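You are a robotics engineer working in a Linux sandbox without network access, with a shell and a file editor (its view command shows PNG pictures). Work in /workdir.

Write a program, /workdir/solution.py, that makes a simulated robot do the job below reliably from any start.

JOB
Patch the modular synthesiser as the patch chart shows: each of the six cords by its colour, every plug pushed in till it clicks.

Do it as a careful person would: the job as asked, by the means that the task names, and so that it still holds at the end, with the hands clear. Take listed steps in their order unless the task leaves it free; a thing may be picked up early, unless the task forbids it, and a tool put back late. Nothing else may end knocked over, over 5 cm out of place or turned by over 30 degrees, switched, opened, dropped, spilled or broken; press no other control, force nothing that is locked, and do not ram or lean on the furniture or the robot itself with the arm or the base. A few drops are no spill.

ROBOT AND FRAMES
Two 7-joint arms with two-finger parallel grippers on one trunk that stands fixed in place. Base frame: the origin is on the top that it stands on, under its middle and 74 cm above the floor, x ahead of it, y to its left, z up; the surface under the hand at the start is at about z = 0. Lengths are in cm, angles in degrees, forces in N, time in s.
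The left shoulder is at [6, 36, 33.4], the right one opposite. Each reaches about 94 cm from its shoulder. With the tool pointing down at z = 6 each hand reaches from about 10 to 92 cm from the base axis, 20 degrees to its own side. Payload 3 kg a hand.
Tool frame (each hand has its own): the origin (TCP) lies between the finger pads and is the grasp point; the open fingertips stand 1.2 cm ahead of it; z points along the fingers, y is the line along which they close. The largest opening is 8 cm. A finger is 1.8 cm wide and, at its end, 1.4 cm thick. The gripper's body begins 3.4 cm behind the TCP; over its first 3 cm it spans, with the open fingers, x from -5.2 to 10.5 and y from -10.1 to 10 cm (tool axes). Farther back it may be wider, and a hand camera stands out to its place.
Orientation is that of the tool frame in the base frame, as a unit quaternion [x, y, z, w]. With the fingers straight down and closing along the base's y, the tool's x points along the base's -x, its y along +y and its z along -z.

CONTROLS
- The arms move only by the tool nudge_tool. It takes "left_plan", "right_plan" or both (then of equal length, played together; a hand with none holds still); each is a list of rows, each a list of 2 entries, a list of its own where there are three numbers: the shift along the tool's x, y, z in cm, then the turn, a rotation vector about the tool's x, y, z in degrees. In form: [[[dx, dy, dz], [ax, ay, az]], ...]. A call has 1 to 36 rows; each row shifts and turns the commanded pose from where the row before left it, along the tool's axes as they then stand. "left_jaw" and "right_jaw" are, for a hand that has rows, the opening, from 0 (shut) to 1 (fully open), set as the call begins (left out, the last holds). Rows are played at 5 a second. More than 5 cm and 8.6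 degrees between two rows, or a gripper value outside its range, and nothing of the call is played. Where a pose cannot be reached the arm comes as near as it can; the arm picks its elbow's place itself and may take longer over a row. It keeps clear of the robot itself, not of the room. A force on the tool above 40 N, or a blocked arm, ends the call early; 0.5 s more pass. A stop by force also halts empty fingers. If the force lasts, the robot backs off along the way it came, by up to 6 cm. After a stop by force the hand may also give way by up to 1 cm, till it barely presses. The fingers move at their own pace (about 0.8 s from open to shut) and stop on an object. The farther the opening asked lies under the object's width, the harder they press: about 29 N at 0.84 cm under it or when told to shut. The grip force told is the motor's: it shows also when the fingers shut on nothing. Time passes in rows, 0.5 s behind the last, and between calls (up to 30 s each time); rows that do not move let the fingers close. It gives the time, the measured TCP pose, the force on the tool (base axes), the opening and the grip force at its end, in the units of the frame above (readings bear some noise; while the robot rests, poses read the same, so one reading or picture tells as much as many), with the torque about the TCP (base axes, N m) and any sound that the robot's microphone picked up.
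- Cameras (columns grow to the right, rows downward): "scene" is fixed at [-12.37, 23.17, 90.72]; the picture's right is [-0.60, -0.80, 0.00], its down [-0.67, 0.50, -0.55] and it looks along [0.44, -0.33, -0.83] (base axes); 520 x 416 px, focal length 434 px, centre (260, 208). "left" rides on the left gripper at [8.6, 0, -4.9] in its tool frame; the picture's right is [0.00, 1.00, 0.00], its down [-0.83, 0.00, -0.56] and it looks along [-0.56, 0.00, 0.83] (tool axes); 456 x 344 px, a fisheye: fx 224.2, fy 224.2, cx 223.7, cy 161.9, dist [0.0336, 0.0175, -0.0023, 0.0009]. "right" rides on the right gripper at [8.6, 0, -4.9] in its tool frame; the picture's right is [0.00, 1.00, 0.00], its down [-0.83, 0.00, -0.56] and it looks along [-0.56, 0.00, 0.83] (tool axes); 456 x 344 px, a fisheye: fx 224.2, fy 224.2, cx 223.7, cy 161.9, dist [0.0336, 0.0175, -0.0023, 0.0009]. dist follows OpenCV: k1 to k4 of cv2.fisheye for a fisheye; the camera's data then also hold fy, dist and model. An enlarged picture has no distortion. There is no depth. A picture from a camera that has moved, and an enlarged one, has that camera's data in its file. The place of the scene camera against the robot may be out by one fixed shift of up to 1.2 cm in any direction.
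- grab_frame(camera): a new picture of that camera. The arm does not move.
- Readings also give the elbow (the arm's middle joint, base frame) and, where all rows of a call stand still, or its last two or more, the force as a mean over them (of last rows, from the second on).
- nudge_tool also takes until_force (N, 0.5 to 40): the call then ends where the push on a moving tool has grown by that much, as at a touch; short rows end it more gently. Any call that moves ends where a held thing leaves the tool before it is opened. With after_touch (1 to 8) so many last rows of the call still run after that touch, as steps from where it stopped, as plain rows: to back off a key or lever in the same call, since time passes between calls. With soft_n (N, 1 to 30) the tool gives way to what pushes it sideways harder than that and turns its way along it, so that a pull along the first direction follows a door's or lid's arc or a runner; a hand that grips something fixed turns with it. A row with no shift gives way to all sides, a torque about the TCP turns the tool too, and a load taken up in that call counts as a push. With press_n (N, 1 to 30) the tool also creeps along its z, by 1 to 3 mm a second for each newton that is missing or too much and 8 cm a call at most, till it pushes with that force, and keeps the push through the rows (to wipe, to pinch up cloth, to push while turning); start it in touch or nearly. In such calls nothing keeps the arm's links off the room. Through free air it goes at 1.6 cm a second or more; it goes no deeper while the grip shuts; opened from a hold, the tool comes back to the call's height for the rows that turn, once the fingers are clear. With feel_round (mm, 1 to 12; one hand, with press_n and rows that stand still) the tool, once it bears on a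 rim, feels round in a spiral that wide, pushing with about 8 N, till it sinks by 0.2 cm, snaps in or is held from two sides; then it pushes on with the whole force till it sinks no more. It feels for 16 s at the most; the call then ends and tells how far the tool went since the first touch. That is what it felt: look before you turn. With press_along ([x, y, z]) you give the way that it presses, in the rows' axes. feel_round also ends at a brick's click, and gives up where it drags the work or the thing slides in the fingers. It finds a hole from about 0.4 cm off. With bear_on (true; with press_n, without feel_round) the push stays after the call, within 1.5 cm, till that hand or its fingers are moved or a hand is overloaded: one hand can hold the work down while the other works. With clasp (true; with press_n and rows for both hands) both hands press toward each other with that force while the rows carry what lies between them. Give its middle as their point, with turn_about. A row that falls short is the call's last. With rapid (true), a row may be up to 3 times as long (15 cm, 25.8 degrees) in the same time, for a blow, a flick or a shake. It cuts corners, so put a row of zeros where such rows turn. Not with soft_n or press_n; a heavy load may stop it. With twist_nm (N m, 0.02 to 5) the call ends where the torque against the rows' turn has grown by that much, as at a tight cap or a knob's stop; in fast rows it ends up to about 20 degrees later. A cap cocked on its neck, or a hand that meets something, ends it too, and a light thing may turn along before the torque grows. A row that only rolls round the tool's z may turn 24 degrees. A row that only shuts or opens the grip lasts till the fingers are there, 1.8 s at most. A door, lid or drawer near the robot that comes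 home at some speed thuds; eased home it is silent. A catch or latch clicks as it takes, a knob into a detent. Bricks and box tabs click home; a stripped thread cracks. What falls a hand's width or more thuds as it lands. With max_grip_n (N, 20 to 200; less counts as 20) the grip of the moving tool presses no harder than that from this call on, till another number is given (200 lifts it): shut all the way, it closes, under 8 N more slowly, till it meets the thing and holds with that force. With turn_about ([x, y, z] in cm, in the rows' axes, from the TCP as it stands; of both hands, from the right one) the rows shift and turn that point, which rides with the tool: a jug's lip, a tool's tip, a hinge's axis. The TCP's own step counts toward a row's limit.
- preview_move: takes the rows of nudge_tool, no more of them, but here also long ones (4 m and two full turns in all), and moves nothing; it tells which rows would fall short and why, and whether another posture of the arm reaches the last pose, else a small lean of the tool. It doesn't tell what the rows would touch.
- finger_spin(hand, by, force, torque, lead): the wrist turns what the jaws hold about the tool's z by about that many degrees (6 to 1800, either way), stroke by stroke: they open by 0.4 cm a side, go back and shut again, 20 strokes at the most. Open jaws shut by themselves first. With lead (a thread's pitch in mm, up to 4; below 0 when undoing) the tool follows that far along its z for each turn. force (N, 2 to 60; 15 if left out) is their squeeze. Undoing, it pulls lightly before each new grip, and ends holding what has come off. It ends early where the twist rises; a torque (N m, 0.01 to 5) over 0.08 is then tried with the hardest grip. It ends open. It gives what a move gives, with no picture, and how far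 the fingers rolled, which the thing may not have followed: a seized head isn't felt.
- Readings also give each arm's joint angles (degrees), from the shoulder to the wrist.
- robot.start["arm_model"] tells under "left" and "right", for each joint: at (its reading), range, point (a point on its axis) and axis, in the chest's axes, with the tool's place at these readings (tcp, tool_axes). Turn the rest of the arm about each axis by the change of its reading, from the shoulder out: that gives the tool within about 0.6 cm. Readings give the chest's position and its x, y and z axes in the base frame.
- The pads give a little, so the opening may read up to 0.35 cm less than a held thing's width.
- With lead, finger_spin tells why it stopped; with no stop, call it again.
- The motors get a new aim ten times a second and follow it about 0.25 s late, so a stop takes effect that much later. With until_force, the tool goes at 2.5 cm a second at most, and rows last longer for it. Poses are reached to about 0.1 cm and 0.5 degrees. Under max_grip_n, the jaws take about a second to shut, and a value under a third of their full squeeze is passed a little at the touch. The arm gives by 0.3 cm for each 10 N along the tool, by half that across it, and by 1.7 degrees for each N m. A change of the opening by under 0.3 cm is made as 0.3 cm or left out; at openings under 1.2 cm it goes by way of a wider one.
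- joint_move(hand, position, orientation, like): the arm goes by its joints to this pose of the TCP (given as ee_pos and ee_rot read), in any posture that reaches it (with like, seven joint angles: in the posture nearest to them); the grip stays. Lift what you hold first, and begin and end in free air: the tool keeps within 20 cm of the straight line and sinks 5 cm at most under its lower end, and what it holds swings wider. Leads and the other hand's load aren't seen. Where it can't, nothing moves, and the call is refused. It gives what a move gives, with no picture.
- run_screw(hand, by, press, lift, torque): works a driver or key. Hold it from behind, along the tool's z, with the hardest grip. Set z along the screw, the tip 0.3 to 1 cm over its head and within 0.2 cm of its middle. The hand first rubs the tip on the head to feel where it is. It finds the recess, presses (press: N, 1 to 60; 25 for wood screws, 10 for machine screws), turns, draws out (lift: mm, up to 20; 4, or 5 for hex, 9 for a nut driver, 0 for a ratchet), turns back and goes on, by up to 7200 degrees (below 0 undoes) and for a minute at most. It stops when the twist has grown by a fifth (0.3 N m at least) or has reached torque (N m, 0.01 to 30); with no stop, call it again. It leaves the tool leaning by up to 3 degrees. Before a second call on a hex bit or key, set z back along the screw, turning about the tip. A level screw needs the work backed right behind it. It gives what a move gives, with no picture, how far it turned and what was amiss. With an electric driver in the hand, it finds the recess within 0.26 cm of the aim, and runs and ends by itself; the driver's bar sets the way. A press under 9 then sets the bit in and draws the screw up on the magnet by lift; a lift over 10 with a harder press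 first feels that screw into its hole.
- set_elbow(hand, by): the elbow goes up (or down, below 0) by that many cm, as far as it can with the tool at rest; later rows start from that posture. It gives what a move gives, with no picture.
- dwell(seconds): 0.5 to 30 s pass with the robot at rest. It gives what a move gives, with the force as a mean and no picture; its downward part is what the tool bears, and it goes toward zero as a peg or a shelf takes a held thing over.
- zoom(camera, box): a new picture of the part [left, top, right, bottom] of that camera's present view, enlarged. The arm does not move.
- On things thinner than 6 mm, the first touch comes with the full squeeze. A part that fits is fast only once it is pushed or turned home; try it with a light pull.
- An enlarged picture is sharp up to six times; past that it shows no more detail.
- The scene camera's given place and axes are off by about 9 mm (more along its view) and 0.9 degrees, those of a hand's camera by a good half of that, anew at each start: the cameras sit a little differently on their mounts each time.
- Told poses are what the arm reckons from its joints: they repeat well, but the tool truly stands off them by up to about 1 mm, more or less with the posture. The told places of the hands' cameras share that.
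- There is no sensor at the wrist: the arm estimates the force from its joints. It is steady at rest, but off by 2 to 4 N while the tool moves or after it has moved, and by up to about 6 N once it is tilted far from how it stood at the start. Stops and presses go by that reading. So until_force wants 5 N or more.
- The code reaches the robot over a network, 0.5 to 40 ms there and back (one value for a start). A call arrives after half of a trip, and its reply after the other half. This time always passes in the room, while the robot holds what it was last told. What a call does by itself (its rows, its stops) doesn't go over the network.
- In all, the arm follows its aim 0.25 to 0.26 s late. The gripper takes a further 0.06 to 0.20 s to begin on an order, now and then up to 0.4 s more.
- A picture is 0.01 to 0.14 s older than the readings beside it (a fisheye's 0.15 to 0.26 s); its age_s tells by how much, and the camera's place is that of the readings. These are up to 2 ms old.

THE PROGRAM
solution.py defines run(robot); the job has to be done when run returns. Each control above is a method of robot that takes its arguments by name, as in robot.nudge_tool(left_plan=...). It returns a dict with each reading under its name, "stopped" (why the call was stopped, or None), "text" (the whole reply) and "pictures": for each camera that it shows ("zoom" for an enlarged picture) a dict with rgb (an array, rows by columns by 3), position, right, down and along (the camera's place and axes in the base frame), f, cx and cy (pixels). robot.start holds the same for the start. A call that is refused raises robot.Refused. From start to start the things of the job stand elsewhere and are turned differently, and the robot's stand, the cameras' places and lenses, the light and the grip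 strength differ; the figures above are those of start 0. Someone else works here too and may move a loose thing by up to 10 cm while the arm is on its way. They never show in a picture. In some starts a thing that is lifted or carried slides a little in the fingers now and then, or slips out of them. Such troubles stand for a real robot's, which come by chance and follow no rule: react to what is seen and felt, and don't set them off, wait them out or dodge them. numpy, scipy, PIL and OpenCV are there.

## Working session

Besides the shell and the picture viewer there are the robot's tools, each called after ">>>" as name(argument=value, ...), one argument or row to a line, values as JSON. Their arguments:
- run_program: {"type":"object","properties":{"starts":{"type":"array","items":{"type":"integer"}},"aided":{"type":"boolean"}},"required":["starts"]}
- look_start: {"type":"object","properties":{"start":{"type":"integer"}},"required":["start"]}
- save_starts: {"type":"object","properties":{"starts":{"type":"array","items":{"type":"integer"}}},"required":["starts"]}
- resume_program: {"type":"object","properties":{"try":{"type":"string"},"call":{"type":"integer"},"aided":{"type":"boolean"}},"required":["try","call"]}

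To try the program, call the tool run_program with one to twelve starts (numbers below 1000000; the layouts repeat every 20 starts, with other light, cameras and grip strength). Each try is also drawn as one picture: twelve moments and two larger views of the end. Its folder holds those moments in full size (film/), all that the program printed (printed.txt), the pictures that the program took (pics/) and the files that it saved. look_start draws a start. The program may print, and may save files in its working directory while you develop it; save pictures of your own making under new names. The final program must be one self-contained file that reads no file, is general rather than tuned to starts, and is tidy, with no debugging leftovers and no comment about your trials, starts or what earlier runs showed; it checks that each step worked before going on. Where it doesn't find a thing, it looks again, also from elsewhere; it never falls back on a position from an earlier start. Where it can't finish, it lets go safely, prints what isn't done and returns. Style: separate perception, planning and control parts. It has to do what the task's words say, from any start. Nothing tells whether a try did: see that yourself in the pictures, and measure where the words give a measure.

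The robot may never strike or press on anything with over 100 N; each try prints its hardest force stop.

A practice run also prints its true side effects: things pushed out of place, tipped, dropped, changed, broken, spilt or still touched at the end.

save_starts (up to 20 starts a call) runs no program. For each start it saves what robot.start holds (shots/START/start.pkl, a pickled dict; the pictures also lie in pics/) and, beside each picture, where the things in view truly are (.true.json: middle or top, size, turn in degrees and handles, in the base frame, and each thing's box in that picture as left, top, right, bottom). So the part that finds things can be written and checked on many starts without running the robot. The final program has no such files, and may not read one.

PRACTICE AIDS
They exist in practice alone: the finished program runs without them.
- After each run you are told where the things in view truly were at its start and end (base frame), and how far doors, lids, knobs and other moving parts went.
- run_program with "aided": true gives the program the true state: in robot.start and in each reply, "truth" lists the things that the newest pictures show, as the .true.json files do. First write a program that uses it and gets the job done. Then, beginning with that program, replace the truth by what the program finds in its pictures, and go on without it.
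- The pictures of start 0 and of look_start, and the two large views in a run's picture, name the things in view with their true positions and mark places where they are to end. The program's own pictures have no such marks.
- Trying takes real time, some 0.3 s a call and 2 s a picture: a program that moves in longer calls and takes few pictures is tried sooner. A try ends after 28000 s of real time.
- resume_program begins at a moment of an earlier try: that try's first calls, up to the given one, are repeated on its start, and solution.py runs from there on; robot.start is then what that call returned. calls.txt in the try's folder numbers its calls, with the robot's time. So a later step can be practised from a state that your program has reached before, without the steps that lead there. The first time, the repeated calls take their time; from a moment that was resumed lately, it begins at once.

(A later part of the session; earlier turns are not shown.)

```bash
cd /workdir; cat dev/src/10_base.py; sed -n 1,330p dev/src/30_plan.py
```

```text
"""Patch a modular synthesiser as its chart shows.

A plug lies on its side but has to go in from above, so one hand picks it up and passes it to
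the other, which takes it lengthwise, measures how it sits in the fingers and pushes it home.
Lengths are in cm, angles in degrees; poses are 4x4 matrices and may come in batches.
"""
from collections import namedtuple

import cv2
import numpy as np
from scipy import ndimage, optimize
from scipy.sparse.csgraph import dijkstra
from scipy.spatial import cKDTree
from scipy.spatial.transform import Rotation
import pickle, time, os  #DBG
np.set_printoptions(precision=2, suppress=True, linewidth=200)  #DBG
def log(*a):  #DBG
    with open('log.txt', 'a') as f: print(*a, file=f)  #DBG

# ======================================================================================
# Geometry and the shapes of the things in the job
# ======================================================================================


def shift(x=0.0, y=0.0, z=0.0):
    """Pure translations."""
    offset = np.stack(np.broadcast_arrays(x, y, z), -1)
    result = np.tile(np.eye(4), offset.shape[:-1] + (1, 1))
    result[..., :3, 3] = offset
    return result


def at(points):
    """Pure translations to the given points."""
    return shift(*np.moveaxis(np.asarray(points, float), -1, 0))


def spin(vectors):
    """Pure rotations from rotation vectors."""
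    vectors = np.asarray(vectors, float)
    result = np.tile(np.eye(4), vectors.shape[:-1] + (1, 1))
    matrices = Rotation.from_rotvec(vectors.reshape(-1, 3), degrees=True).as_matrix()
    result[..., :3, :3] = matrices.reshape(vectors.shape + (3,))
    return result


def turn(axis, angles):
    """Pure rotations about the axis 'x', 'y' or 'z'."""
    return spin(np.asarray(angles, float)[..., None] * np.eye(3)["xyz".index(axis)])


def tweak(numbers):
    """The pose made of a shift and a rotation vector."""
    return at(numbers[:3]) @ spin(numbers[3:6])


def inverse(pose):
    return np.linalg.inv(pose)


def origin(pose):
    return pose[..., :3, 3]


def carry(pose, points):
    """Points given in a pose's frame, expressed in its parent's."""
    points = np.asarray(points, float)
    moved = points @ np.swapaxes(pose[..., :3, :3], -1, -2)
    return moved + (origin(pose)[..., None, :] if pose.ndim > 2 and points.ndim > 1 else origin(pose))


def length(vectors):
    return np.linalg.norm(vectors, axis=-1)


def unit(vectors):
    return vectors / np.maximum(length(vectors), 1e-9)[..., None]


def rotation_vector(pose):
    return Rotation.from_matrix(pose[..., :3, :3]).as_rotvec(degrees=True)


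def heading(vectors):
    return np.degrees(np.arctan2(vectors[..., 1], vectors[..., 0]))


def angle_between(first, second):
    return np.degrees(np.arccos(np.clip((unit(first) * unit(second)).sum(-1), -1, 1)))


def frame(position, z_axis, x_hint):
    """Poses with the given z axis and their x axis as near to the hint as it can be."""
    position, z_axis, x_hint = np.broadcast_arrays(position, unit(np.asarray(z_axis, float)), x_hint)
    y_axis = unit(np.cross(z_axis, x_hint))
    result = at(position)
    result[..., :3, :3] = np.stack([np.cross(y_axis, z_axis), y_axis, z_axis], -1)
    return result


def squared(values, scale):
    """A cost that is 0 up to 0 and 1 at `scale`."""
    return (np.maximum(values, 0) / scale) ** 2


def grid(*axes):
    """All combinations of the given values, as one flat array per axis."""
    return [values.ravel() for values in np.meshgrid(*axes, indexing="ij")]


class Mishap(Exception):
    """A step did not do what it should."""


class Impasse(Mishap):
    """No step is found that would help."""


HANDS = ("left", "right")
OTHER = {"left": "right", "right": "left"}
UP = np.array([0.0, 0.0, 1.0])
DOWNWARD = turn("y", 180)

# Panel frame: on the panel's middle, x towards its back, y towards its first module.
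PANEL_HEIGHT = 5.0
CASE_HALF = (8.3, 21.9)
MODULE_WIDTH = 6.8
MODULE_COLOURS = ((222, 220, 205), (55, 85, 130), (208, 188, 62), (62, 125, 80), (155, 50, 42), (185, 185, 183))
MODULE_MIDDLES = MODULE_WIDTH * (2.5 - np.arange(6))
KNOB_ROW, UPPER_ROW, LOWER_ROW = 2.8, -1.2, -5.0
JACK_PLACES = {
    "KEYS PITCH": (0, 1, UPPER_ROW), "KEYS GATE": (0, -1, LOWER_ROW),
    "OSCILLATOR PITCH": (1, 1, UPPER_ROW), "OSCILLATOR SQUARE": (1, -1, UPPER_ROW),
    "OSCILLATOR TRIANGLE": (1, 0, LOWER_ROW),
    "ENVELOPE GATE": (2, 1, UPPER_ROW), "ENVELOPE INVERSE": (2, -1, UPPER_ROW), "ENVELOPE OUT": (2, 0, LOWER_ROW),
    "WOBBLE SINE": (3, -1, UPPER_ROW), "WOBBLE RAMP": (3, 1, LOWER_ROW),
    "FILTER SWEEP": (4, 1, UPPER_ROW), "FILTER OUT": (4, -1, UPPER_ROW), "FILTER INPUT": (4, 0, LOWER_ROW),
    "AMPLIFIER INPUT": (5, 1, UPPER_ROW), "AMPLIFIER OUT": (5, -1, UPPER_ROW), "AMPLIFIER LEVEL": (5, 0, LOWER_ROW),
}
JACKS = {name: np.array([row, MODULE_MIDDLES[module] + side * MODULE_WIDTH / 4, 0.0])
         for name, (module, side, row) in JACK_PLACES.items()}
JACK_POINTS = np.array(list(JACKS.values()))
HOLE_RADIUS = 0.25

# Chart frame: in the middle of its lower edge, x up the sheet, y to its left, z out of it.
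CHART_HALF_WIDTH, CHART_HEIGHT, CHART_SLOPE = 21.3, 30.6, 60.0
CHART_HEADER, CHART_ROWS = 25.8, {UPPER_ROW: 21.85, LOWER_ROW: 17.65}
LEGEND_SIDE, LEGEND_TOP, LEGEND_STEP = 16.75, 11.75, 1.97
CORD_COLOURS = {"red": (205, 45, 35), "yellow": (238, 190, 45), "blue": (45, 90, 165),
                "green": (55, 145, 70), "orange": (235, 115, 35), "purple": (115, 55, 150)}

# Plug frame: in the middle of the barrel's front face, z towards the pin's tip.
PIN_LENGTH, PIN_RADIUS = 1.4, 0.175
BARREL_LENGTH, BARREL_RADIUS = 2.7, 0.6
SLEEVE_LENGTH, SLEEVE_RADII = 1.1, (0.36, 0.26)
CORD_LENGTH, CORD_RADIUS = 33.0, 0.175
LYING = frame(np.zeros(3), (1, 0, 0), UP)

# Gloss washes a paint out and shade deepens it, so each covers a stretch of chroma; so do wood and all that is grey.
CORD_PAINTS = {"red": ((0.47, 0.41), (0.97, 0.8)), "yellow": ((0.14, 0.8), (0.21, 1.4)),
               "blue": ((-0.075, -0.16), (-0.35, -0.58)), "green": ((-0.16, 0.25), (-0.5, 0.26)),
               "orange": ((0.38, 0.64), (0.58, 1.3)), "purple": ((0.24, -0.01), (0.33, -0.35))}
BACKGROUND = ((0.01, 0.04), (0.25, 0.7))
WOOD = (200, 165, 110)


# ======================================================================================
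# Planning
# ======================================================================================


def hand_spheres(opening):
    """Spheres (x, y, z, radius) that cover the gripper, in the tool frame; the camera comes last."""
    fingers = [(0, side * (opening / 2 + out), z, radius) for side in (-1, 1)
               for out, z, radius in ((0.65, 0.25, 0.95), (1.0, -1.2, 1.1), (1.5, -2.6, 1.3))]
    palm = [(0, y, -5.5, 2.4) for y in np.linspace(-8.4, 8.4, 7)] + [(0, y, -8.0, 3.4) for y in (-7, -3.5, 0, 3.5, 7)]
    flange = [(0, 0, z, 5.2) for z in (-13, -18, -23)]
    return np.array(fingers + palm + flange + [(-3.5, 0, -7.3, 2.6), (5.0, 0, -8.0, 1.8), (8.6, 0, -5.2, 2.5)])


HAND_SPHERES = len(hand_spheres(0))
GRIPPER, UPPER_ARM = np.arange(HAND_SPHERES), HAND_SPHERES + np.arange(3)
WRIST, HOUSING = HAND_SPHERES + np.arange(6, 9), HAND_SPHERES + np.arange(9, 11)
BELOW_ELBOW = np.r_[GRIPPER, HAND_SPHERES + np.arange(3, 9)]
PARKED = {"left": np.array([-15.0, -45, 0, 115, 0, 105, 0]), "right": np.array([15.0, -45, 0, 115, 0, 105, 0])}
SWIVELS = ((0, 0.0), (80, 1.0), (-80, 1.0))
FENCE_AHEAD, FENCE_ASIDE, FENCE_LEAST = 76.0, 64.0, 51.0
AIM_ABOVE = 12.0
LOOP_HEIGHT = 10.5


class Arm:
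    """Kinematics and bulk of one arm."""

    def __init__(self, model, chest, rng):
        self.rest = np.array(model["at"])
        self.low, self.high = np.array(model["range"]).T
        self.points = np.array(model["point"]) + chest
        self.axes = unit(np.array(model["axis"], float))
        self.cross = np.array([np.cross(np.eye(3), axis) for axis in self.axes])
        self.tool = frame(np.array(model["tcp"]) + chest, model["tool_axes"][2], model["tool_axes"][0])
        self.shoulder, upper, elbow, wrist = self.points[1:5]
        crook = wrist + self.axes[4] * ((elbow - wrist) @ self.axes[4])
        self.bulk = [(2, self.shoulder + t * (upper - self.shoulder), 8.5) for t in (0.1, 0.45, 0.8)]
        self.bulk += [(3, elbow, 9.0), (3, crook, 7.5)]
        self.bulk += [(4, crook + t * (wrist - crook), r) for t, r in ((0.25, 7), (0.5, 7.5), (0.75, 9), (1, 9))]
        self.bulk += [(0, self.shoulder + side * self.axes[1], 9.5) for side in (-11, 11)]
        self.stock = rng.uniform([-130, -65, -90, 30, -125, -10, -195], [130, 65, 90, 165, 125, 160, 105], (40000, 7))
        self.stock[:, [2, 4]] *= rng.uniform(0.2, 1, (len(self.stock), 1))
        self.index = cKDTree(self.features(self.forward(self.stock)[0]))

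    @staticmethod
    def features(poses):
        return np.concatenate([origin(poses) / 18, poses[:, :3, 2], 0.6 * poses[:, :3, 0]], 1)

    def forward(self, joints):
        """Tool poses, and the motion of each link since the model's posture."""
        angles = np.radians(joints - self.rest)[..., None, None]
        steps = np.tile(np.eye(4), (len(joints), 7, 1, 1))
        steps[..., :3, :3] += np.sin(angles) * self.cross + (1 - np.cos(angles)) * (self.cross @ self.cross)
        steps[..., :3, 3] = self.points - (steps[..., :3, :3] @ self.points[..., None])[..., 0]
        for k in range(1, 7):
            steps[:, k] = steps[:, k - 1] @ steps[:, k]
        return steps[:, 6] @ self.tool, steps

    def seeds(self, poses, count):
        """Stock postures whose tool stands near each pose."""
        return self.stock[self.index.query(self.features(poses), count)[1]]

    def solve(self, poses, joints, rounds, swivel=0.0):
        """Damped inverse kinematics that shuns the limits and tends to a swivel of the elbow; tells which poses are reached."""
        for left in range(rounds, -1, -1):
            tool, links = self.forward(joints)
            twist = np.radians(rotation_vector(poses[:, :3, :3] @ np.swapaxes(tool[:, :3, :3], 1, 2)))
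            error = np.concatenate([(origin(poses) - origin(tool)) / 30, twist], 1)
            if not left:
                return joints, length(error) < 0.004
            axes = (links[..., :3, :3] @ self.axes[..., None])[..., 0]
            points = (links[..., :3, :3] @ self.points[..., None])[..., 0] + origin(links)
            across = np.concatenate([np.cross(axes, origin(tool)[:, None] - points) / 30, axes], 2)
            jacobian = np.swapaxes(across, 1, 2)
            wish = np.maximum(self.low + 25 - joints, 0) - np.maximum(joints - self.high + 25, 0)
            wish[:, 2] += 0.1 * (swivel - joints[:, 2])
            wish = np.radians(wish)[..., None] * (left > 3)
            step = wish + across @ np.linalg.solve(jacobian @ across + 1e-3 * np.eye(6), error[..., None] - jacobian @ wish)
            step = np.degrees(step[..., 0])
            step /= np.maximum(1, np.abs(step).max(1, keepdims=True) / 25)
            joints = np.clip(joints + step, self.low, self.high)

    def margin(self, joints):
        return (np.minimum(joints - self.low, self.high - joints) * [1, 1, 1, 1.5, 1, 1, 1]).min(-1)

    def spheres(self, joints, opening):
        """Centres and radii of spheres round the gripper, the links from the shoulder out, and the shoulder's housing."""
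        tool, links = self.forward(joints)
        hand = hand_spheres(opening)
        bulk = np.stack([carry(links[:, link], centre) for link, centre, _ in self.bulk], 1)
        return np.concatenate([carry(tool, hand[:, :3]), bulk], 1), np.r_[hand[:, 3], [r for *_, r in self.bulk]]


class World:
    """What the arms must not touch, as named boxes with rounded edges."""

    def __init__(self, arms):
        self.boxes = {}
        self.put("table", shift(30, 0, -50), (200, 200, 50))
        self.put("post", shift(z=60), (0, 0, 60), 6.5)
        self.put("post clamp", shift(z=6), (2, 0, 3), 5.5)
        for hand, arm in arms.items():
            x, y, z = arm.shoulder
            self.put(f"{hand} foot", shift(x - 4, y), (4, 0, 6), 9)
            self.put(f"{hand} column", shift(x, y, z / 2), (0, 0, z / 2), 10)
        self.put("fence ahead", shift(x=FENCE_AHEAD + 50), (50, 200, 200))

    def put(self, name, pose, half, rounding=0.0):
        self.boxes[name] = (inverse(pose), np.array(half, float), rounding)

    def fence(self, left, right):
        """Keeps the arms between two upright planes."""
        self.put("fence left", shift(y=left + 50), (200, 50, 200))
        self.put("fence right", shift(y=right - 50), (200, 50, 200))

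    def drop(self, prefix):
        self.boxes = {name: box for name, box in self.boxes.items() if not name.startswith(prefix)}

    def distance(self, points, without=()):
        """Signed distance from each point to the nearest box whose name starts with none of `without`."""
        flat = np.ascontiguousarray(points.reshape(-1, 3).T)
        nearest = np.full(flat.shape[1], np.inf)
        for name, (back, half, rounding) in self.boxes.items():
            if not name.startswith(tuple(without)):
                over = np.abs(back[:3, :3] @ flat + back[:3, 3:]) - half[:, None]
                outside = np.sqrt((np.maximum(over, 0) ** 2).sum(0))
                nearest = np.minimum(nearest, outside + np.minimum(over.max(0), 0) - rounding)
        return nearest.reshape(points.shape[:-1])


def sphere_gaps(first, second):
    """Gaps between all pairs of two batches of spheres."""
    (a, a_radii), (b, b_radii) = first, second
    squares = (a ** 2).sum(-1)[:, :, None] + (b ** 2).sum(-1)[:, None] - 2 * a @ np.swapaxes(b, 1, 2)
    return np.sqrt(np.maximum(squares, 0)) - a_radii[:, None] - b_radii


class Chain:
    """Poses that a hand passes on straight lines, the arm's postures there, and how awkward they are."""

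    def __init__(self, hand, poses, joints, costs, choice=None):
        self.choice = int(np.argmin(costs)) if choice is None else choice
        self.hand, self.cost = hand, costs[self.choice]
        self.poses, self.joints = np.stack(np.broadcast_arrays(*poses))[:, self.choice], joints[:, self.choice]


class Motion:
    """Finds postures and collision-free ways for one arm at a time."""

    def __init__(self, start):
        self.rng = np.random.default_rng(0)
        chest = np.array(start["chest position"])
        self.arms = {hand: Arm(start["arm_model"][hand], chest, self.rng) for hand in HANDS}
        self.world = World(self.arms)
        self.shunned = {hand: [] for hand in HANDS}

    def gaps(self, hand, joints, opening, other=None, without=()):
        """For each posture, the arm's gaps to the world, to itself and to the other arm (`other` tells how both stand);
        then, less strictly kept, from the wrist to the shoulder and from the hand down to where cords may loop."""
        centres, radii = self.arms[hand].spheres(joints, opening)
        gripper, wrist, upper_arm, housing = ((centres[:, part], radii[part]) for part in (GRIPPER, WRIST, UPPER_ARM, HOUSING))
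        gaps = [self.world.distance(centres[:, BELOW_ELBOW], without) - radii[BELOW_ELBOW],
                self.world.distance(centres[:, UPPER_ARM], (hand,)) - radii[UPPER_ARM],
                sphere_gaps(gripper, upper_arm),
                np.full(len(joints), 99.0) if other is None else
                sphere_gaps((centres, radii), self.arms[OTHER[hand]].spheres(other[OTHER[hand]][None], 8)) - 1.5,
                sphere_gaps(wrist, housing) + 4,
                centres[:, GRIPPER, 2] - radii[GRIPPER] - LOOP_HEIGHT]
        return np.stack([gap.reshape(len(joints), -1).min(1) for gap in gaps], 1)

    def clearance(self, hand, joints, opening, other):
        return self.gaps(hand, joints, opening, other)[:, :4].min(1)

    def fits(self, poses, opening, without=()):
        """Whether there is room for the gripper at the poses."""
        spheres = hand_spheres(opening)
        return (self.world.distance(carry(poses, spheres[:, :3]), without) > spheres[:, 3]).all(-1)

    def stage(self, hand, poses, opening, now=None, other=None, without=(), tries=3, swivel=0.0, wrist=None):
        """Postures for chains of poses, poses[step][choice], that follow one another on straight lines.

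        Returns joints[step][choice] and a cost for each choice, infinite where it can't be done.
        `wrist` is an angle of the last joint from which it is not to turn so far that it winds up a cord.
        """
        arm, poses = self.arms[hand], np.stack(np.broadcast_arrays(*poses))
        steps, count = poses.shape[:2]
        best, costs = np.zeros((steps, count, 7)), np.full(count, np.inf)
        free = np.flatnonzero(self.fits(poses, opening, without).all(0))
        if not len(free):
            return best, costs
        joints = arm.seeds(poses[0, free], tries + 1)
        if now is not None:
            joints[:, -1] = now
        choice, joints = np.repeat(free, tries + 1), joints.reshape(-1, 7)
        chain, cost = np.zeros((0, len(choice), 7)), np.zeros(len(choice))
        for step in range(steps):
            before = joints
            joints, reached = arm.solve(poses[step, choice], before, 12 if step else 24, swivel)
            gaps = self.gaps(hand, joints, opening, other, without)
            margin, gap = arm.margin(joints), gaps[:, :4].min(1)
            cost += (squared(22 - margin, 8) + squared(abs(joints[:, 2]), 70)) / steps
            cost += np.maximum(1.5 - gap, 0) / steps + squared(3 - gaps[:, 4], 2.5)
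            cost += sum(1.5 * (length(joints - posture) < 30) for posture in self.shunned[hand])
            if step:
                reached &= np.abs(joints - before)[:, :6].max(1) < 60
            else:
                cost += 0 if now is None else length(joints - now) / 150
                cost += 0 if wrist is None else squared(abs(joints[:, 6] - wrist) - 110, 45)
            good = reached & (margin > 7) & (gap > 0)
            chain = np.concatenate([chain, joints[None]])[:, good]
            choice, joints, cost = choice[good], joints[good], cost[good]
            if not len(choice):
                return best, costs
        for k in np.argsort(-cost):
            best[:, choice[k]], costs[choice[k]] = chain[:, k], cost[k]
        return best, costs

    def best(self, hand, poses, price, opening, now=None, without=(), wrist=None):
        """The cheapest of several chains, with the other arm parked; the elbow swings out only where that helps."""
        chains = []
        for swivel, cost in SWIVELS:
            joints, costs = self.stage(hand, poses, opening, now, PARKED, without, swivel=swivel, wrist=wrist)
            chains.append(Chain(hand, poses, joints, costs + price + cost))
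            if chains[0].cost < np.min(price) + 3:
                break
        return min(chains, key=lambda chain: chain.cost)

    def route(self, hand, start, goal, opening, other, rule=None):
        """Postures to pass through by joint moves, or None; `rule` tells for tool poses whether the load allows them."""
        arm = self.arms[hand]
        ends = np.array([start, goal])
        tools = arm.forward(ends)[0]
        room = self.gaps(hand, ends, opening, other) - 0.3

        def allowed(joints):
            wanted = np.minimum(2.5, (room + length(joints[:, None] - ends)[..., None] / 25).min(1))
            good = (self.gaps(hand, joints, opening, other) > wanted).all(1)
            return good if rule is None else good & rule(arm.forward(joints)[0])

        def passable(a, b):
            share = np.linspace(0, 1, int(np.abs(b - a).max() / 2.5) + 4)[:, None]
            joints = a + share * (b - a)
            path = origin(arm.forward(joints)[0])
            straight = length(path - path[0] - share * (path[-1] - path[0])).max() < 17
            return straight and path[:, 2].min() > min(path[0, 2], path[-1, 2]) - 3.5 and allowed(joints[1:-1]).all()

        if passable(start, goal):
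            return [goal]
        share = self.rng.uniform(0, 1, (500, 1))
        share[:160] = share[:160].round()
        between = start + share * (goal - start)
        places = arm.forward(between)[0]
        places[:, :3, 3] = origin(tools[0]) + share * (origin(tools[1]) - origin(tools[0]))
        places[:, :3, 3] += (self.rng.normal(0, 10, (500, 3)) + [0, 0, 8]) * self.rng.uniform(0.2, 1.6, (500, 1))
        vias, reached = arm.solve(places, between, 12)
        vias = np.concatenate([vias[reached], between + self.rng.normal(0, 20, between.shape)])
        vias = vias[arm.margin(vias) > 7]
        nodes = np.concatenate([ends, vias[allowed(vias)][:260]]) if len(vias) else ends
        weights = length(nodes[:, None] - nodes) + 40
        checked = set()
        for _ in range(900):
            distances, previous = dijkstra(weights, indices=0, return_predecessors=True)
            if np.isinf(distances[1]):
                break
            path = [1]
            while path[0]:
                path.insert(0, previous[path[0]])
            for a, b in zip(path, path[1:]):
                if (a, b) not in checked and not passable(nodes[a], nodes[b]):
                    weights[a, b] = weights[b, a] = np.inf
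                    break
                checked.add((a, b))
            else:
                return list(nodes[path[1:]])
        return None

    def in_sight(self, eyes, points, joints):
        """Whether nothing known stands between eyes and points; `joints` holds the arms that may."""
        eyes, points = np.broadcast_arrays(eyes, points)
        span = length(points - eyes)[..., None, None]
        samples = points[..., None, :] + (eyes - points)[..., None, :] * (np.geomspace(2.5 / 60, 0.9, 14)[:, None])
        clear = (self.world.distance(samples, ("table", "unseen", "fence")) > 0).all(-1)
        way = (points - eyes)[..., None, :] / span
        for hand, posture in joints.items():
            centres, radii = self.arms[hand].spheres(posture[None], 8)
            offset = centres[0] - eyes[..., None, :]
            along = (offset * way).sum(-1)
            hit = (along > 0) & (along < span[..., 0]) & (length(offset) > radii)
            clear &= ~(hit & ((offset ** 2).sum(-1) - along ** 2 < radii ** 2)).any(-1)
        return clear

    def viewpoint(self, hand, mount, target, distance, direction, spread, postures):
        """A posture from which the hand's camera sees a target from about that distance and direction."""
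        direction = unit(np.asarray(direction, float))
        offsets = unit(direction + self.rng.normal(0, np.radians(spread) / 1.5, (90, 3)))
        eyes = target + offsets * distance
        poses = [frame(eyes, -offsets, self.rng.normal(size=eyes.shape)) @ turn("x", -AIM_ABOVE) @ inverse(mount)]
        joints, costs = self.stage(hand, poses, 8, postures[hand], postures, tries=2)
        costs += 2 * (np.degrees(length(offsets - direction)) / spread) ** 2
        costs[~self.in_sight(eyes, target, {OTHER[hand]: postures[OTHER[hand]]})] = np.inf
        costs[self.clearance(hand, joints[0], 8, postures) < 2.5] = np.inf
        return Chain(hand, poses, joints, costs)


# Where the tools stand in the frame of the plug that they hold: the giver upright or, at a cost, leaning a little;
# the taker lengthwise; and the taker when it lets a plug fall flat.
GIVE = frame((0.8, 0, 0.1), (-1, 0, 0), (0, 0, 1))
GIVES = ((GIVE, 0.0), (shift(-0.15, 0, -0.8) @ turn("y", -10) @ shift(0.4, 0, 0.8) @ GIVE, 1.0),
         (shift(-0.42, 0, -0.7) @ turn("y", 8) @ shift(0.4, 0, 0.8) @ GIVE, 1.0))
TAKE = shift(z=-2.2)
SLANTING = shift(z=PIN_LENGTH) @ turn("y", -50) @ shift(z=-PIN_LENGTH) @ TAKE
TAIL = np.array([0, 0, -BARREL_LENGTH - SLEEVE_LENGTH])
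PICK_OPENING, TAKE_OPENING, LOOSE_OPENING = 2.5, 4.5, 1.9
ROLL, TAKING_WRIST = 42.0, 40.0
FINGERTIP, FINGER_HALF_WIDTH = 1.2, 0.9
HOVER, AIM_HEIGHT, OVER_PLUGS, OUT_OF_LOOPS, FULL_DROP, HANGING = 7.0, 2.4, 16.0, 26.0, 35.0, 43.0
SLACK = 14.0
# Costs up to which a step is easy, and up to which it is still worth a try.
EASY, UTMOST = 4.0, 12.0

# `thing` is a lying plug or piece of cord, `hold` the tool's pose in its frame, `part` what the fingers close on,
# `opening` how wide they come down, and `drop` how far the cord will hang from them.
Grasp = namedtuple("Grasp", "thing hold part opening drop", defaults=("barrel", PICK_OPENING, FULL_DROP))
Transfer = namedtuple("Transfer", "cost grasp pick offer take jack insertion landing")
# What bears on one cord: what is seen of it, its open jacks and where its seated end is; all seated plugs;
# points on the other cords, on those of them that are plugged in and on all lying plugs; where it has gone wrong
# with this cord; and how the arms stand.
```

```bash
cd /workdir; sed -n 330,650p dev/src/30_plan.py
```

```text
# with this cord; and how the arms stand.
Scene = namedtuple("Scene", "seen jacks anchor seated litter loops blobs failures postures")


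def lifted(pose, height):
    """The same pose at another height."""
    return shift(z=height - pose[..., 2, 3]) @ pose


def levelled(plug, grasp):
    """A plug's pose as if it lay flat on the table, turned about the place where it is to be grasped."""
    along = min(carry(grasp.hold, (0, 0, 0.8))[2], -0.4)
    return frame(carry(plug, (0, 0, along)), plug[:3, 2] * [1, 1, 0], UP) @ shift(z=-along)


def slackened(poses, anchor):
    """The same poses, drawn level towards an anchor till a cord between them is sure to be slack."""
    offset = (anchor - origin(poses)) * [1, 1, 0]
    return at(unit(offset) * np.maximum(length(offset) - SLACK, 0)[..., None]) @ poses


def between(first, second, share):
    """A pose on the straight way from one pose to another."""
    change = inverse(first) @ second
    return first @ at(origin(change) * share) @ spin(rotation_vector(change) * share)


def nearest(points, others):
    """For each point, how far it is on the table to the nearest of the others."""
    return cKDTree(others[:, :2]).query(points[..., :2])[0] if len(others) else np.full(points.shape[:-1], 99.0)


def squared_up(grip):
    """A plug's pose in the tool frame once the flat pads have closed on it."""
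    return frame(origin(grip) * [1, 0, 1], grip[:3, 2] * [1, 0, 1], grip[:3, 0] * [1, 0, 1])


def loose_grasps(thing, part, middle=0.0, drop=FULL_DROP):
    """Pairs of a grasp and its cost: from both ends, leaning, and skew so that the jaws turn the thing as they close."""
    radius, depth = (CORD_RADIUS, CORD_RADIUS) if part == "cord" else (BARREL_RADIUS, BARREL_RADIUS - 0.15)
    way, skew, lean = grid((0, 180), (0, -30, 30, -55, 55), (0, -12, 16, 30, 42))
    corner = shift(FINGER_HALF_WIDTH * np.sign(lean), 0, -FINGERTIP)
    holds = shift(-depth, 0, middle) @ turn("x", way + skew) @ turn("y", lean - 90) @ corner
    openings = 1 + 2 * (radius + FINGER_HALF_WIDTH * abs(np.sin(np.radians(skew)))) / np.cos(np.radians(skew))
    return [(Grasp(thing, hold, part, max(opening, PICK_OPENING), drop), cost)
            for hold, opening, cost in zip(holds, openings, squared(abs(lean), 26) + abs(skew) / 25)]


def crowding(tools, scene, openings=PICK_OPENING, on_cord=False):
    """For each tool pose, the cost of setting the open hand down among other things, or where a grasp has failed before."""
    openings, on_cord = np.reshape(openings, (-1, 1)), np.reshape(on_cord, (-1, 1))
    side, x, y = grid((-1, 1), (-0.5, 0.5), (0.35, 1.05))
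    tips = origin(tools[:, None] @ shift(x, side * (y + openings / 2), FINGERTIP)).reshape(-1, 2, 4, 3)
    blobs, litter, own = (nearest(tips, points).min(-1) for points in (scene.blobs, scene.litter, origin(scene.seen.marks)))
    costs = (squared(0.95 - blobs, 0.12) + squared(1.7 - litter, 1.2) + on_cord * squared(0.85 - own, 0.2)).sum(1)
    body = carry(tools, [(0, y, -4) for y in range(-8, 9, 4)] + [(8, 0, -4)])
    costs += squared(5 - nearest(body, scene.loops).min(-1), 3.5)
    return np.minimum(costs, 10) + sum(4.0 * (length(origin(tools) - place) < 1.2) for place in scene.failures)


def letting_down(over, end, drop=FULL_DROP):
    """The poses by which a hand lets a hanging cord touch down where it stands over it, and pays it out towards an end."""
    touch = lifted(over, drop + 1)
    return [lifted(over, HANGING), touch, between(touch, end, 0.5)]


def leash(start, anchor, slack=25.0):
    """A rule for the tool poses of a carrying hand: the cord hangs clear, or stays slack towards its anchor."""
    if anchor is None:
        return lambda tools: tools[:, 2, 3] > min(start[2], HANGING) - 5
    most = max(slack, length(start - anchor) + 1)
    return lambda tools: (length(origin(tools) - anchor) < most) & (tools[:, 2, 3] > OVER_PLUGS - 2)


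def leash_to_jack(start, anchor, landing):
    """The same for the way from the handover to the jack."""
    return leash(start, anchor) if landing is None else leash(start, origin(landing), CORD_LENGTH + 1)


class Planner:
    """Works out how a plug gets from the table through both hands into its jack."""

    def __init__(self, motion, panel):
        self.motion, self.world, self.panel = motion, motion.world, panel

    def mouth(self, jack):
        return carry(self.panel, JACKS[jack])

    def anchor(self, jack):
        """Where the cord leaves a plug that sits in the jack."""
        return self.mouth(jack) - TAIL

    def joined(self, first, end, second, rule):
        """Whether there is a way from a step of one chain to the start of the next."""
        return self.motion.route(first.hand, first.joints[end], second.joints[0], 2, PARKED, rule) is not None

    def pick(self, hand, grasp, scene, extra=0.0):
        """Down by way of a sidelong look to a grasp and up again, till the cord hangs free or else towards its anchor."""
        tool = grasp.thing @ grasp.hold
        if scene.anchor is None:
            x, y, z, roll = grid((0, 10, 20, -8), (0, -12, 12, -24, 24), (HANGING, HANGING - 12), (-ROLL, ROLL))
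            tops, price = shift(x, y) @ lifted(tool, z), np.hypot(x, y) / 20 + (HANGING - z) / 6
        else:
            share, z, roll = grid((0.2, 0.4, 0.6), (24, 18), (-ROLL, ROLL))
            tops, price = at((scene.anchor - origin(tool)) * [1, 1, 0] * share[:, None]) @ lifted(tool, z), share + (24 - z) / 8
        hover = tool @ shift(z=-HOVER)
        look = hover @ turn("z", roll)
        poses = [lifted(look, OVER_PLUGS), look, tool, hover] + [between(hover, tops, share) for share in (1 / 3, 2 / 3, 1)]
        price = price + extra + crowding(tool[None], scene, grasp.opening, grasp.part == "cord")
        return self.motion.best(hand, poses, price, grasp.opening, scene.postures[hand], ("table",))

    def insertion(self, hand, jack, cord_way, seated, anchor=None, astride=False):
        """Down into a jack, with the side where the cord leaves the fingers turned about the given way and not so far
        from its anchor that it would be taut; or with the fingers astride a cord that runs that way."""
        tools = self.panel @ at(JACKS[jack]) @ turn("z", np.arange(0, 360, 10)) @ DOWNWARD @ TAKE
        tops, off = lifted(tools, OVER_PLUGS), angle_between(-tools[:, :3, 0], cord_way)
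        price = squared(75 - abs(off - 90), 20) if astride else squared(off - 25, 75)
        for other in set(seated) - {jack}:
            x, y, _ = carry(inverse(tools), self.mouth(other)).T
            price += 1.5 * ((x > 0) & (x < 6) & (abs(y) < 1.6)) + squared(4.2 - np.hypot(2 * x, y), 0.8)
        poses = [tops, shift(z=AIM_HEIGHT) @ tools, tools]
        if anchor is not None:
            away = angle_between(-tools[:, :3, 0], (anchor - self.mouth(jack)) * [1, 1, 0])
            price += squared(length(origin(tops) - anchor) + 11 * (away / 180) ** 2 - 25, 1.5)
            poses.insert(0, slackened(tops, anchor))
        return self.motion.best(hand, poses, price, LOOSE_OPENING, None, ("synth", f"plug {jack}"), None if astride else TAKING_WRIST)

    def pickers(self, jacks, seated, anchor, limit):
        """The hands whose partner can put a plug into one of the jacks, within a limit if either can, and at what cost."""
        costs = {OTHER[hand]: min(self.insertion(hand, jack, self.panel[:3, 0], seated, anchor).cost for jack in jacks)
                 for hand in HANDS}
        return {hand: cost for hand, cost in costs.items() if cost < max(limit, min(costs.values()) + 1)}

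    def handover(self, pick, hold, insertion, anchor, landing):
        """The giver's chain (lay the cord, offer, draw back) and the taker's (look twice, line up, take, roll both ways)."""
        motion, giver, taker, count = self.motion, pick.hand, insertion.hand, 300
        if landing is None:
            places = anchor + motion.rng.uniform([-11, -12, 12], [7, 12, 17], (count, 3))
            price = squared(length(places - anchor) - 16, 3)
        else:
            places = carry(landing, motion.rng.uniform([20, -6, -22], [26, 6, -13], (count, 3)))
            price = squared(length(places - origin(landing)) - 27, 3)
        outward = np.sign(motion.arms[giver].shoulder[1]) * 90
        azimuth, tilt, roll = motion.rng.uniform([outward - 90, 52, -25], [outward + 90, 88, 25], (count, 3)).T
        level = at(places) @ turn("z", azimuth) @ turn("y", 180 - tilt) @ turn("z", 180)
        give, take = level @ turn("z", roll) @ hold, level @ TAKE
        offers = [give, give @ shift(3, 0, -8)]
        wait = take @ shift(3, 0, -6)
        takes = [wait @ turn("z", -ROLL), wait @ turn("z", ROLL), take @ shift(z=-3), take,
                 take @ turn("z", -ROLL), take @ turn("z", ROLL)]
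        if landing is not None:
            offers[:0] = letting_down(at(origin(landing) - carry(level, (0, 0, -7))) @ give, give)
        now = pick.joints[-1]
        offer_joints, costs = motion.stage(giver, offers, 3, now, tries=2, wrist=now[6] if landing is None else None)
        costs += price + squared(abs(roll), 30)
        kept = np.argsort(costs)[:100]
        offers, takes = [poses[kept] for poses in offers], [poses[kept] for poses in takes]
        take_joints, take_costs = motion.stage(taker, takes, TAKE_OPENING, insertion.joints[0], tries=2)
        offer_joints, costs = offer_joints[:, kept], costs[kept] + take_costs
        for offer, take in ((-2, 0), (-2, 1), (-2, 3), (-1, 4), (-1, 5)):
            gaps = sphere_gaps(motion.arms[giver].spheres(offer_joints[offer], 3),
                               motion.arms[taker].spheres(take_joints[take], 3))
            gaps[:, :HAND_SPHERES, :HAND_SPHERES] = np.inf
            costs += np.where(gaps.min((1, 2)) < 1.5, np.inf, squared(5 - gaps.min((1, 2)), 3))
        for hand, chain in ((giver, offer_joints), (taker, take_joints)):
            for joints in chain:
                costs[motion.clearance(hand, joints, 3, PARKED) < 1] = np.inf
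        for _ in range(4):
            offer, take = Chain(giver, offers, offer_joints, costs), Chain(taker, takes, take_joints, costs)
            if np.isinf(offer.cost) or (
                    self.joined(pick, -1, offer, leash(origin(pick.poses[-1]), anchor))
                    and self.joined(take, 3, insertion, leash_to_jack(origin(take.poses[3]), anchor, landing))):
                return offer, take
            log('     no route')  #DBG
            costs[offer.choice] = np.inf
        offer.cost = np.inf
        return offer, take

    def relaying(self, offer, miss):
        """The giver's chain again, with the cord let down elsewhere to make up for where its end came to lie."""
        share = np.array([0.8, 0.55, 0.3])
        poses = letting_down(at(-share[:, None] * miss * [1, 1, 0]) @ offer.poses[0], offer.poses[-2]) + list(offer.poses[-2:])
        chain = self.motion.best(offer.hand, poses, 3 * (0.8 - share) * length(miss), 3, offer.joints[0])
        return chain if np.isfinite(chain.cost) else offer

    def resting(self, plugs, pickers, scene, scatter):
        """For places where a plug might lie, give or take a scatter, how hard it would be to pick up."""
        room = self.world.distance(carry(plugs, [(0, 0, -4), (0, 0, 0), (0, 0, 4)]), ("table",)).min(1)
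        costs, free = np.where(room > 3, squared(5 + scatter - room, 3), np.inf), room > 3
        costs += squared(4 + scatter - nearest(origin(plugs), scene.litter), 2.6)
        costs += squared(11 - nearest(origin(plugs), scene.loops), 5)
        costs += sum(2.0 * (length(origin(plugs) - place) < 5) for place in scene.failures)
        others = scene.blobs[nearest(scene.blobs, origin(scene.seen.blobs)) > 0]
        for side, back in ((0, 0), (1.2, 0.8), (-1.2, 0.8), (0, 1.8)):
            places = plugs[free] @ shift(0, side * scatter, -back * scatter) @ turn("x", -8 * side * scatter)
            least = np.full(len(places), 8.0)
            for hand in pickers:
                for hold, price in GIVES:
                    hard = least > price + 0.5
                    tools = places[hard] @ hold
                    poses = [tools, lifted(tools @ shift(z=-HOVER), OVER_PLUGS)]
                    picks = self.motion.stage(hand, poses, PICK_OPENING, None, PARKED, ("table",), 1)[1]
                    least[hard] = np.minimum(least[hard], picks + price)
            costs[free] += 0.4 * least + 0.15 * crowding(places @ GIVE, scene._replace(blobs=others))
        return costs

    def will_do(self, end, plan, scene, leeway):
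        """Whether a cord's loose end, where it has come to lie, will be about as easy to take as the plan had it."""
        pickers = self.pickers(set(scene.jacks) - {plan.jack}, scene.seated, self.anchor(plan.jack), EASY)
        found, planned = self.resting(np.array([end, plan.landing]), pickers, scene, 1)
        reach = length((origin(end) - self.mouth(plan.jack))[:2])
        log('   will do?', round(found, 1), round(planned, 1), 'reach', round(reach, 1))  #DBG
        return found + squared(reach - 29, 1.5) < max(planned, 1) + 3 + leeway

    def short(self, landing):
        """The miss to assume for a loose end that is not to be seen: it has caught on the case."""
        x, y, z = carry(inverse(self.panel), origin(landing))
        return 5 * unit(carry(self.panel, (*np.clip((x, y), np.negative(CASE_HALF), CASE_HALF), z)) - origin(landing))

    def landings(self, scene, limit):
        """Triples of cost, first jack and a place where the cord's other plug may wait; the best first."""
        options = []
        for first, second in (scene.jacks, scene.jacks[::-1]):
            angle, reach = grid(np.arange(0, 360, 10), (18.0, 21.0, 24.0, 27.0))
            plugs = at(self.mouth(first) * [1, 1, 0]) @ turn("z", angle) @ shift(reach, 0, BARREL_RADIUS) @ LYING
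            pickers = self.pickers([second], scene.seated, self.anchor(first), limit)
            costs = self.resting(plugs, pickers, scene, 3) + squared(reach - 24, 3)
            options += [(cost + min(pickers.values()), first, plug) for cost, plug in zip(costs, plugs) if pickers and cost < 18]
        return sorted(options, key=lambda option: option[0])

    def transfer(self, scene, limit):
        """The best way to get one of the lying plugs into one of the open jacks; None if there is none."""
        plans, landings = [], None
        grasps = [(Grasp(plug, hold), price) for plug in scene.seen.plugs for hold, price in GIVES]
        for giver in self.pickers(scene.jacks, scene.seated, scene.anchor, limit) if grasps else ():
            pick, grasp = min(((self.pick(giver, grasp, scene, price), grasp) for grasp, price in grasps),
                              key=lambda pair: pair[0].cost)
            log('   plan', giver, 'pick', round(pick.cost, 1), 'crowd', crowding((grasp.thing @ grasp.hold)[None], scene)[0].round(1), 'lean', rotation_vector(inverse(GIVE) @ grasp.hold)[1].round(), 'limit', limit)  #DBG
            if pick.cost > limit:
                continue
            if landings is None:
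                landings = self.landings(scene, limit) if scene.anchor is None else [(0, scene.jacks[0], None)] * 3
            tried = 0
            for cost, jack, landing in landings:
                if tried == 8 or any(plan.cost < cost + pick.cost + 4 for plan in plans):
                    break
                cord_way = self.panel[:3, 0] if landing is None else landing[:3, 2]
                insertion = self.insertion(OTHER[giver], jack, cord_way, scene.seated, scene.anchor)
                if np.isfinite(insertion.cost):
                    offer, take = self.handover(pick, grasp.hold, insertion, scene.anchor, landing)
                    log('     try', jack, 'landing', round(cost, 1), '' if landing is None else origin(landing)[:2], 'insertion', round(insertion.cost, 1), 'handover', round(offer.cost, 1), origin(take.poses[3]), take.poses[3][:3, 2])  #DBG
                    tried, cost = tried + 1, cost + pick.cost + insertion.cost + offer.cost
                    plans.append(Transfer(cost, grasp, pick, offer, take, jack, insertion, landing))
        return min((plan for plan in plans if np.isfinite(plan.cost)), key=lambda plan: plan.cost, default=None)

    def staging(self, hand, grasp, now, scene, limit):
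        """A chain that lays a held cord out so that its plug is easy to take."""
        rng, count = self.motion.rng, 700
        if scene.anchor is None:
            x, y, way = rng.uniform([8, -70, 0], [52, 70, 360], (count, 3)).T
            plugs = shift(x, y, BARREL_RADIUS) @ turn("z", way) @ LYING
            cord = carry(plugs, np.linspace((0, 0, -4), (0, 0, -24), 9))
            room = self.world.distance(cord, ("table",)).min(1)
            price = squared(6 - room, 4) + squared(3 - nearest(cord, scene.litter).min(1), 2.5)
            plugs, price = plugs[room > 1], price[room > 1]
        else:
            angle, reach, way = rng.uniform([0, 14, -50], [360, 26, 50], (count // 2, 3)).T
            plugs = at(scene.anchor * [1, 1, 0]) @ turn("z", angle) @ shift(reach, 0, BARREL_RADIUS) @ turn("z", way) @ LYING
            price = squared(abs(way), 50)
        pickers = self.pickers(scene.jacks, scene.seated, scene.anchor, limit)
        price = price + self.resting(plugs, pickers, scene, 3 if grasp.part == "cord" else 1)
        plugs, price = plugs[np.argsort(price)[:120]], np.sort(price)[:120]
        if grasp.part == "cord":
            # The two ends hang from either side of the fingers; laid down crosswise, they come to lie apart.
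            plugs, price = np.repeat(plugs, 2, 0), np.repeat(price, 2)
            hold = turn("x", np.resize((90, -90), len(plugs)) + rng.uniform(-30, 30, len(plugs))) @ shift(x=1.5) @ GIVE
            over, down = plugs @ hold, plugs @ shift(z=-0.8 * grasp.drop) @ hold
        else:
            hold = inverse(squared_up(inverse(grasp.hold)))
            over, down = plugs @ shift(z=-22) @ hold, plugs @ hold
        low, top = shift(z=4) @ down, lifted(down, OVER_PLUGS)
        poses = letting_down(over, low, grasp.drop) if scene.anchor is None else [slackened(top, scene.anchor), top]
        return self.motion.best(hand, poses + [low, down], price, PICK_OPENING, now, ("table",), None if scene.anchor is None else now[6])

    def restaging(self, scene, limit):
        """A grasp on a plug or the cord, its pick and a better way to lay it out; None if there is none."""
        options = [(grasp, price + extra) for plug in scene.seen.plugs
                   for part, middle, extra in (("barrel", -1.0, 0), ("barrel", -2.0, 0), ("sleeve", -3.75, 0.8))
                   for grasp, price in loose_grasps(plug, part, middle)]
        for piece in scene.seen.pieces if scene.anchor is None else ():
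            ends = origin(scene.seen.blobs) - origin(piece) if len(scene.seen.blobs) else 9 * piece[None, :3, 2]
            end = ends[length(ends).argmin()]
            midway = length(end) / 15 + 3 * (1 - abs(unit(end) @ piece[:3, 2]))
            options += [(grasp, price + 1.5 + midway)
                        for grasp, price in loose_grasps(piece, "cord", drop=max(FULL_DROP + 1 - length(end), 20))]
        if not options:
            return None
        grasps, price = zip(*options)
        tools = np.array([grasp.thing @ grasp.hold for grasp in grasps])
        price = price + crowding(tools, scene, [grasp.opening for grasp in grasps], [grasp.part == "cord" for grasp in grasps])
        costs = np.concatenate([price + np.min([self.motion.stage(hand, [tools @ shift(z=-HOVER), tools], PICK_OPENING, None, PARKED,
                                                                  ("table",), 2, swivel)[1] + cost for swivel, cost in SWIVELS], 0)
                                for hand in HANDS])
        tried = dict.fromkeys(HANDS, 0)
        for k in np.argsort(costs)[:min(40, np.isfinite(costs).sum())]:
            hand, grasp = HANDS[k // len(grasps)], grasps[k % len(grasps)]
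            if tried[hand] == 4:
                continue
            pick = self.pick(hand, grasp, scene)
            if pick.cost < limit:
                tried[hand] += 1
                staging = self.staging(hand, grasp, pick.joints[-1], scene, limit)
                log('   restage', hand, grasp.part + str(round(np.degrees(np.arcsin(abs(grasp.hold[2, 1]))))), round(grasp.drop), origin(grasp.thing)[:2], pick.poses[2][:3, 2], 'costs', round(costs[k], 1), round(pick.cost, 1), round(staging.cost, 1), origin(staging.poses[0])[:2], origin(staging.poses[-1])[:2], limit)  #DBG
                if staging.cost < limit + 4 and self.joined(pick, -1, staging, leash(origin(pick.poses[-1]), scene.anchor)):
                    return grasp, pick, staging
        return None
```

```bash
cd /workdir; cat dev/t29.py; for r in runs/025_start* runs/026_start*; do awk -v r=$(basename $r) '/  push /{a=a" | "$0} /RESULT/{ if (a ~ /push False/) print r, $2,$3,$4,$5,$6, a; a=""} /MISHAP/{a=""}' $r/log.txt; done | sed 's/  */ /g' | cut -c1-250
```

```text
# first pecks and what followed
import glob,re,sys,numpy as np
num=r'-?\d+\.?\d*(?:e-?\d+)?'
def arr(s): return np.array(re.findall(num,s.replace('float64','')),float)
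first=[];rows=[];ends=[]
for d in sorted(sum((glob.glob('/workdir/runs/%s_*'%r) for r in sys.argv[1:]),[])):
    L=open(d+'/log.txt').read().split('\n')
    for i,l in enumerate(L):
        if not l.startswith('  aim'): continue
        pk=[];res='';meas='';push=[];j=i+1;hand=''
        while j<len(L) and not L[j].startswith(('  RESULT','MISHAP','PLAN','  aim','UNPLUG','RESTAGE')):
            if L[j].startswith('  peck'): pk.append(arr(L[j])[:3])
            if L[j].startswith('  measured'): meas=L[j]
            if L[j].startswith('  push'): push.append((L[j].split()[1][0],)+tuple(arr(L[j])[3:6].tolist()))
            j+=1
        if not pk: continue
        first.append(pk[0][0])
        if push and push[0][0]=='T': ends.append(push[0][1:])
        if pk[0][0]>1.05 or not push or push[0][0]=='F':
            u=[pk[0]]+[b for a,b in zip(pk,pk[1:]) if (a!=b).any()]
            print(d[-12:].replace('_start','/'),l[6:16],' '.join('%.2f(%.2f,%.2f)'%tuple(p) for p in u),push,L[j][:48].replace('RESULT','').replace('MISHAP The',''),meas[meas.find('ERR'):] if 'ERR' in meas else '')
print(len(first),np.histogram(first,[0,.5,.7,.8,.9,1.05,1.2,1.3,1.4,1.5,2])[0]); ends=np.array(ends); print(len(ends),np.percentile(ends,[0,2,10,50,90,98,100],axis=0))
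025_start81 blue OSCILLATOR TRIANGLE left True | push False [4.8 2.9 6.8] [-0.04 -0.07 0.4 ] | push True [ 1.6 0.7 19.9] [ 0.04 -0.11 0.37]
025_start81 purple ENVELOPE OUT left False | push False [ 5.7 0.7 17.4] [ 0.54 -0.18 -0.27]
025_start86 orange FILTER OUT left False | push False [-0.3 0.3 -0.7] [ 0.16 -0.11 0.24] | push False [ 0.5 -0.6 0.3] [0.03 0.17 0.44]
025_start86 blue FILTER INPUT left True | push False [ 0.7 0.4 -0.7] [ 0.03 -0.04 0.1 ] | push True [-0.1 2.5 27.4] [-0.01 -0.06 0.15]
025_start86 green WOBBLE SINE left True | push False [-0.3 -0.2 2.2] [0.02 0.07 0.07] | push True [-2.1 0.4 24.4] [ 0.08 -0.05 0.44]
025_start90 red OSCILLATOR PITCH left False | push False [-1.3 -0.3 3.5] [ 0.13 -0. 0.32] | push False [1.8 0.7 7.3] [-0.15 -0.05 0.74]
025_start90 red OSCILLATOR PITCH left False | push False [ 1.4 -1. 3.4] [0.12 0.1 0.39] | push False [-1.5 0.8 3.6] [0.05 0.13 0.88]
025_start90 red OSCILLATOR PITCH left False | push False [5.8 4.4 7.3] [-0.05 0.01 0.27] | push False [-1.3 0.2 3.6] [0. 0.12 0.7 ]
025_start99 green WOBBLE SINE left True | push False [-0.6 0.3 0.9] [-0.04 -0.01 0.33] | push True [-0.4 0.8 15.4] [-0.02 -0.14 0.68]
026_start101 green FILTER SWEEP left True | push False [-1.3 0.8 0.9] [-0.02 0.06 0.44] | push True [-1.8 3.2 24.3] [ 0.02 -0.08 0.33]
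026_start101 blue FILTER INPUT left True | push False [-0.3 -0.1 0.5] [-0.06 0.02 0.52] | push True [-1.7 1.6 24.4] [ 0.07 -0.1 0.23]
026_start104 purple ENVELOPE OUT left True | push False [0.7 2. 2. ] [-0.02 -0.12 0.27] | push True [ 1.1 5.6 29.2] [ 0.05 -0.09 0.48]
026_start108 orange AMPLIFIER INPUT left True | push False [0.4 2. 0.5] [ 0.12 -0.1 0.32] | push True [ 1.9 0.1 22.6] [ 0.03 -0.03 0.46]
026_start108 yellow ENVELOPE GATE left False | push False [-4. 1.8 8.5] [ 0.09 -0.04 0.25] | push False [-1.2 1.3 1.5] [0.12 0.03 0.53]
026_start110 orange AMPLIFIER INPUT left True | push False [ 0.8 -4.1 2.9] [-0.01 0.18 0.35] | push True [ 0.2 -0.8 25.5] [ 0.12 -0.1 0.37]
```

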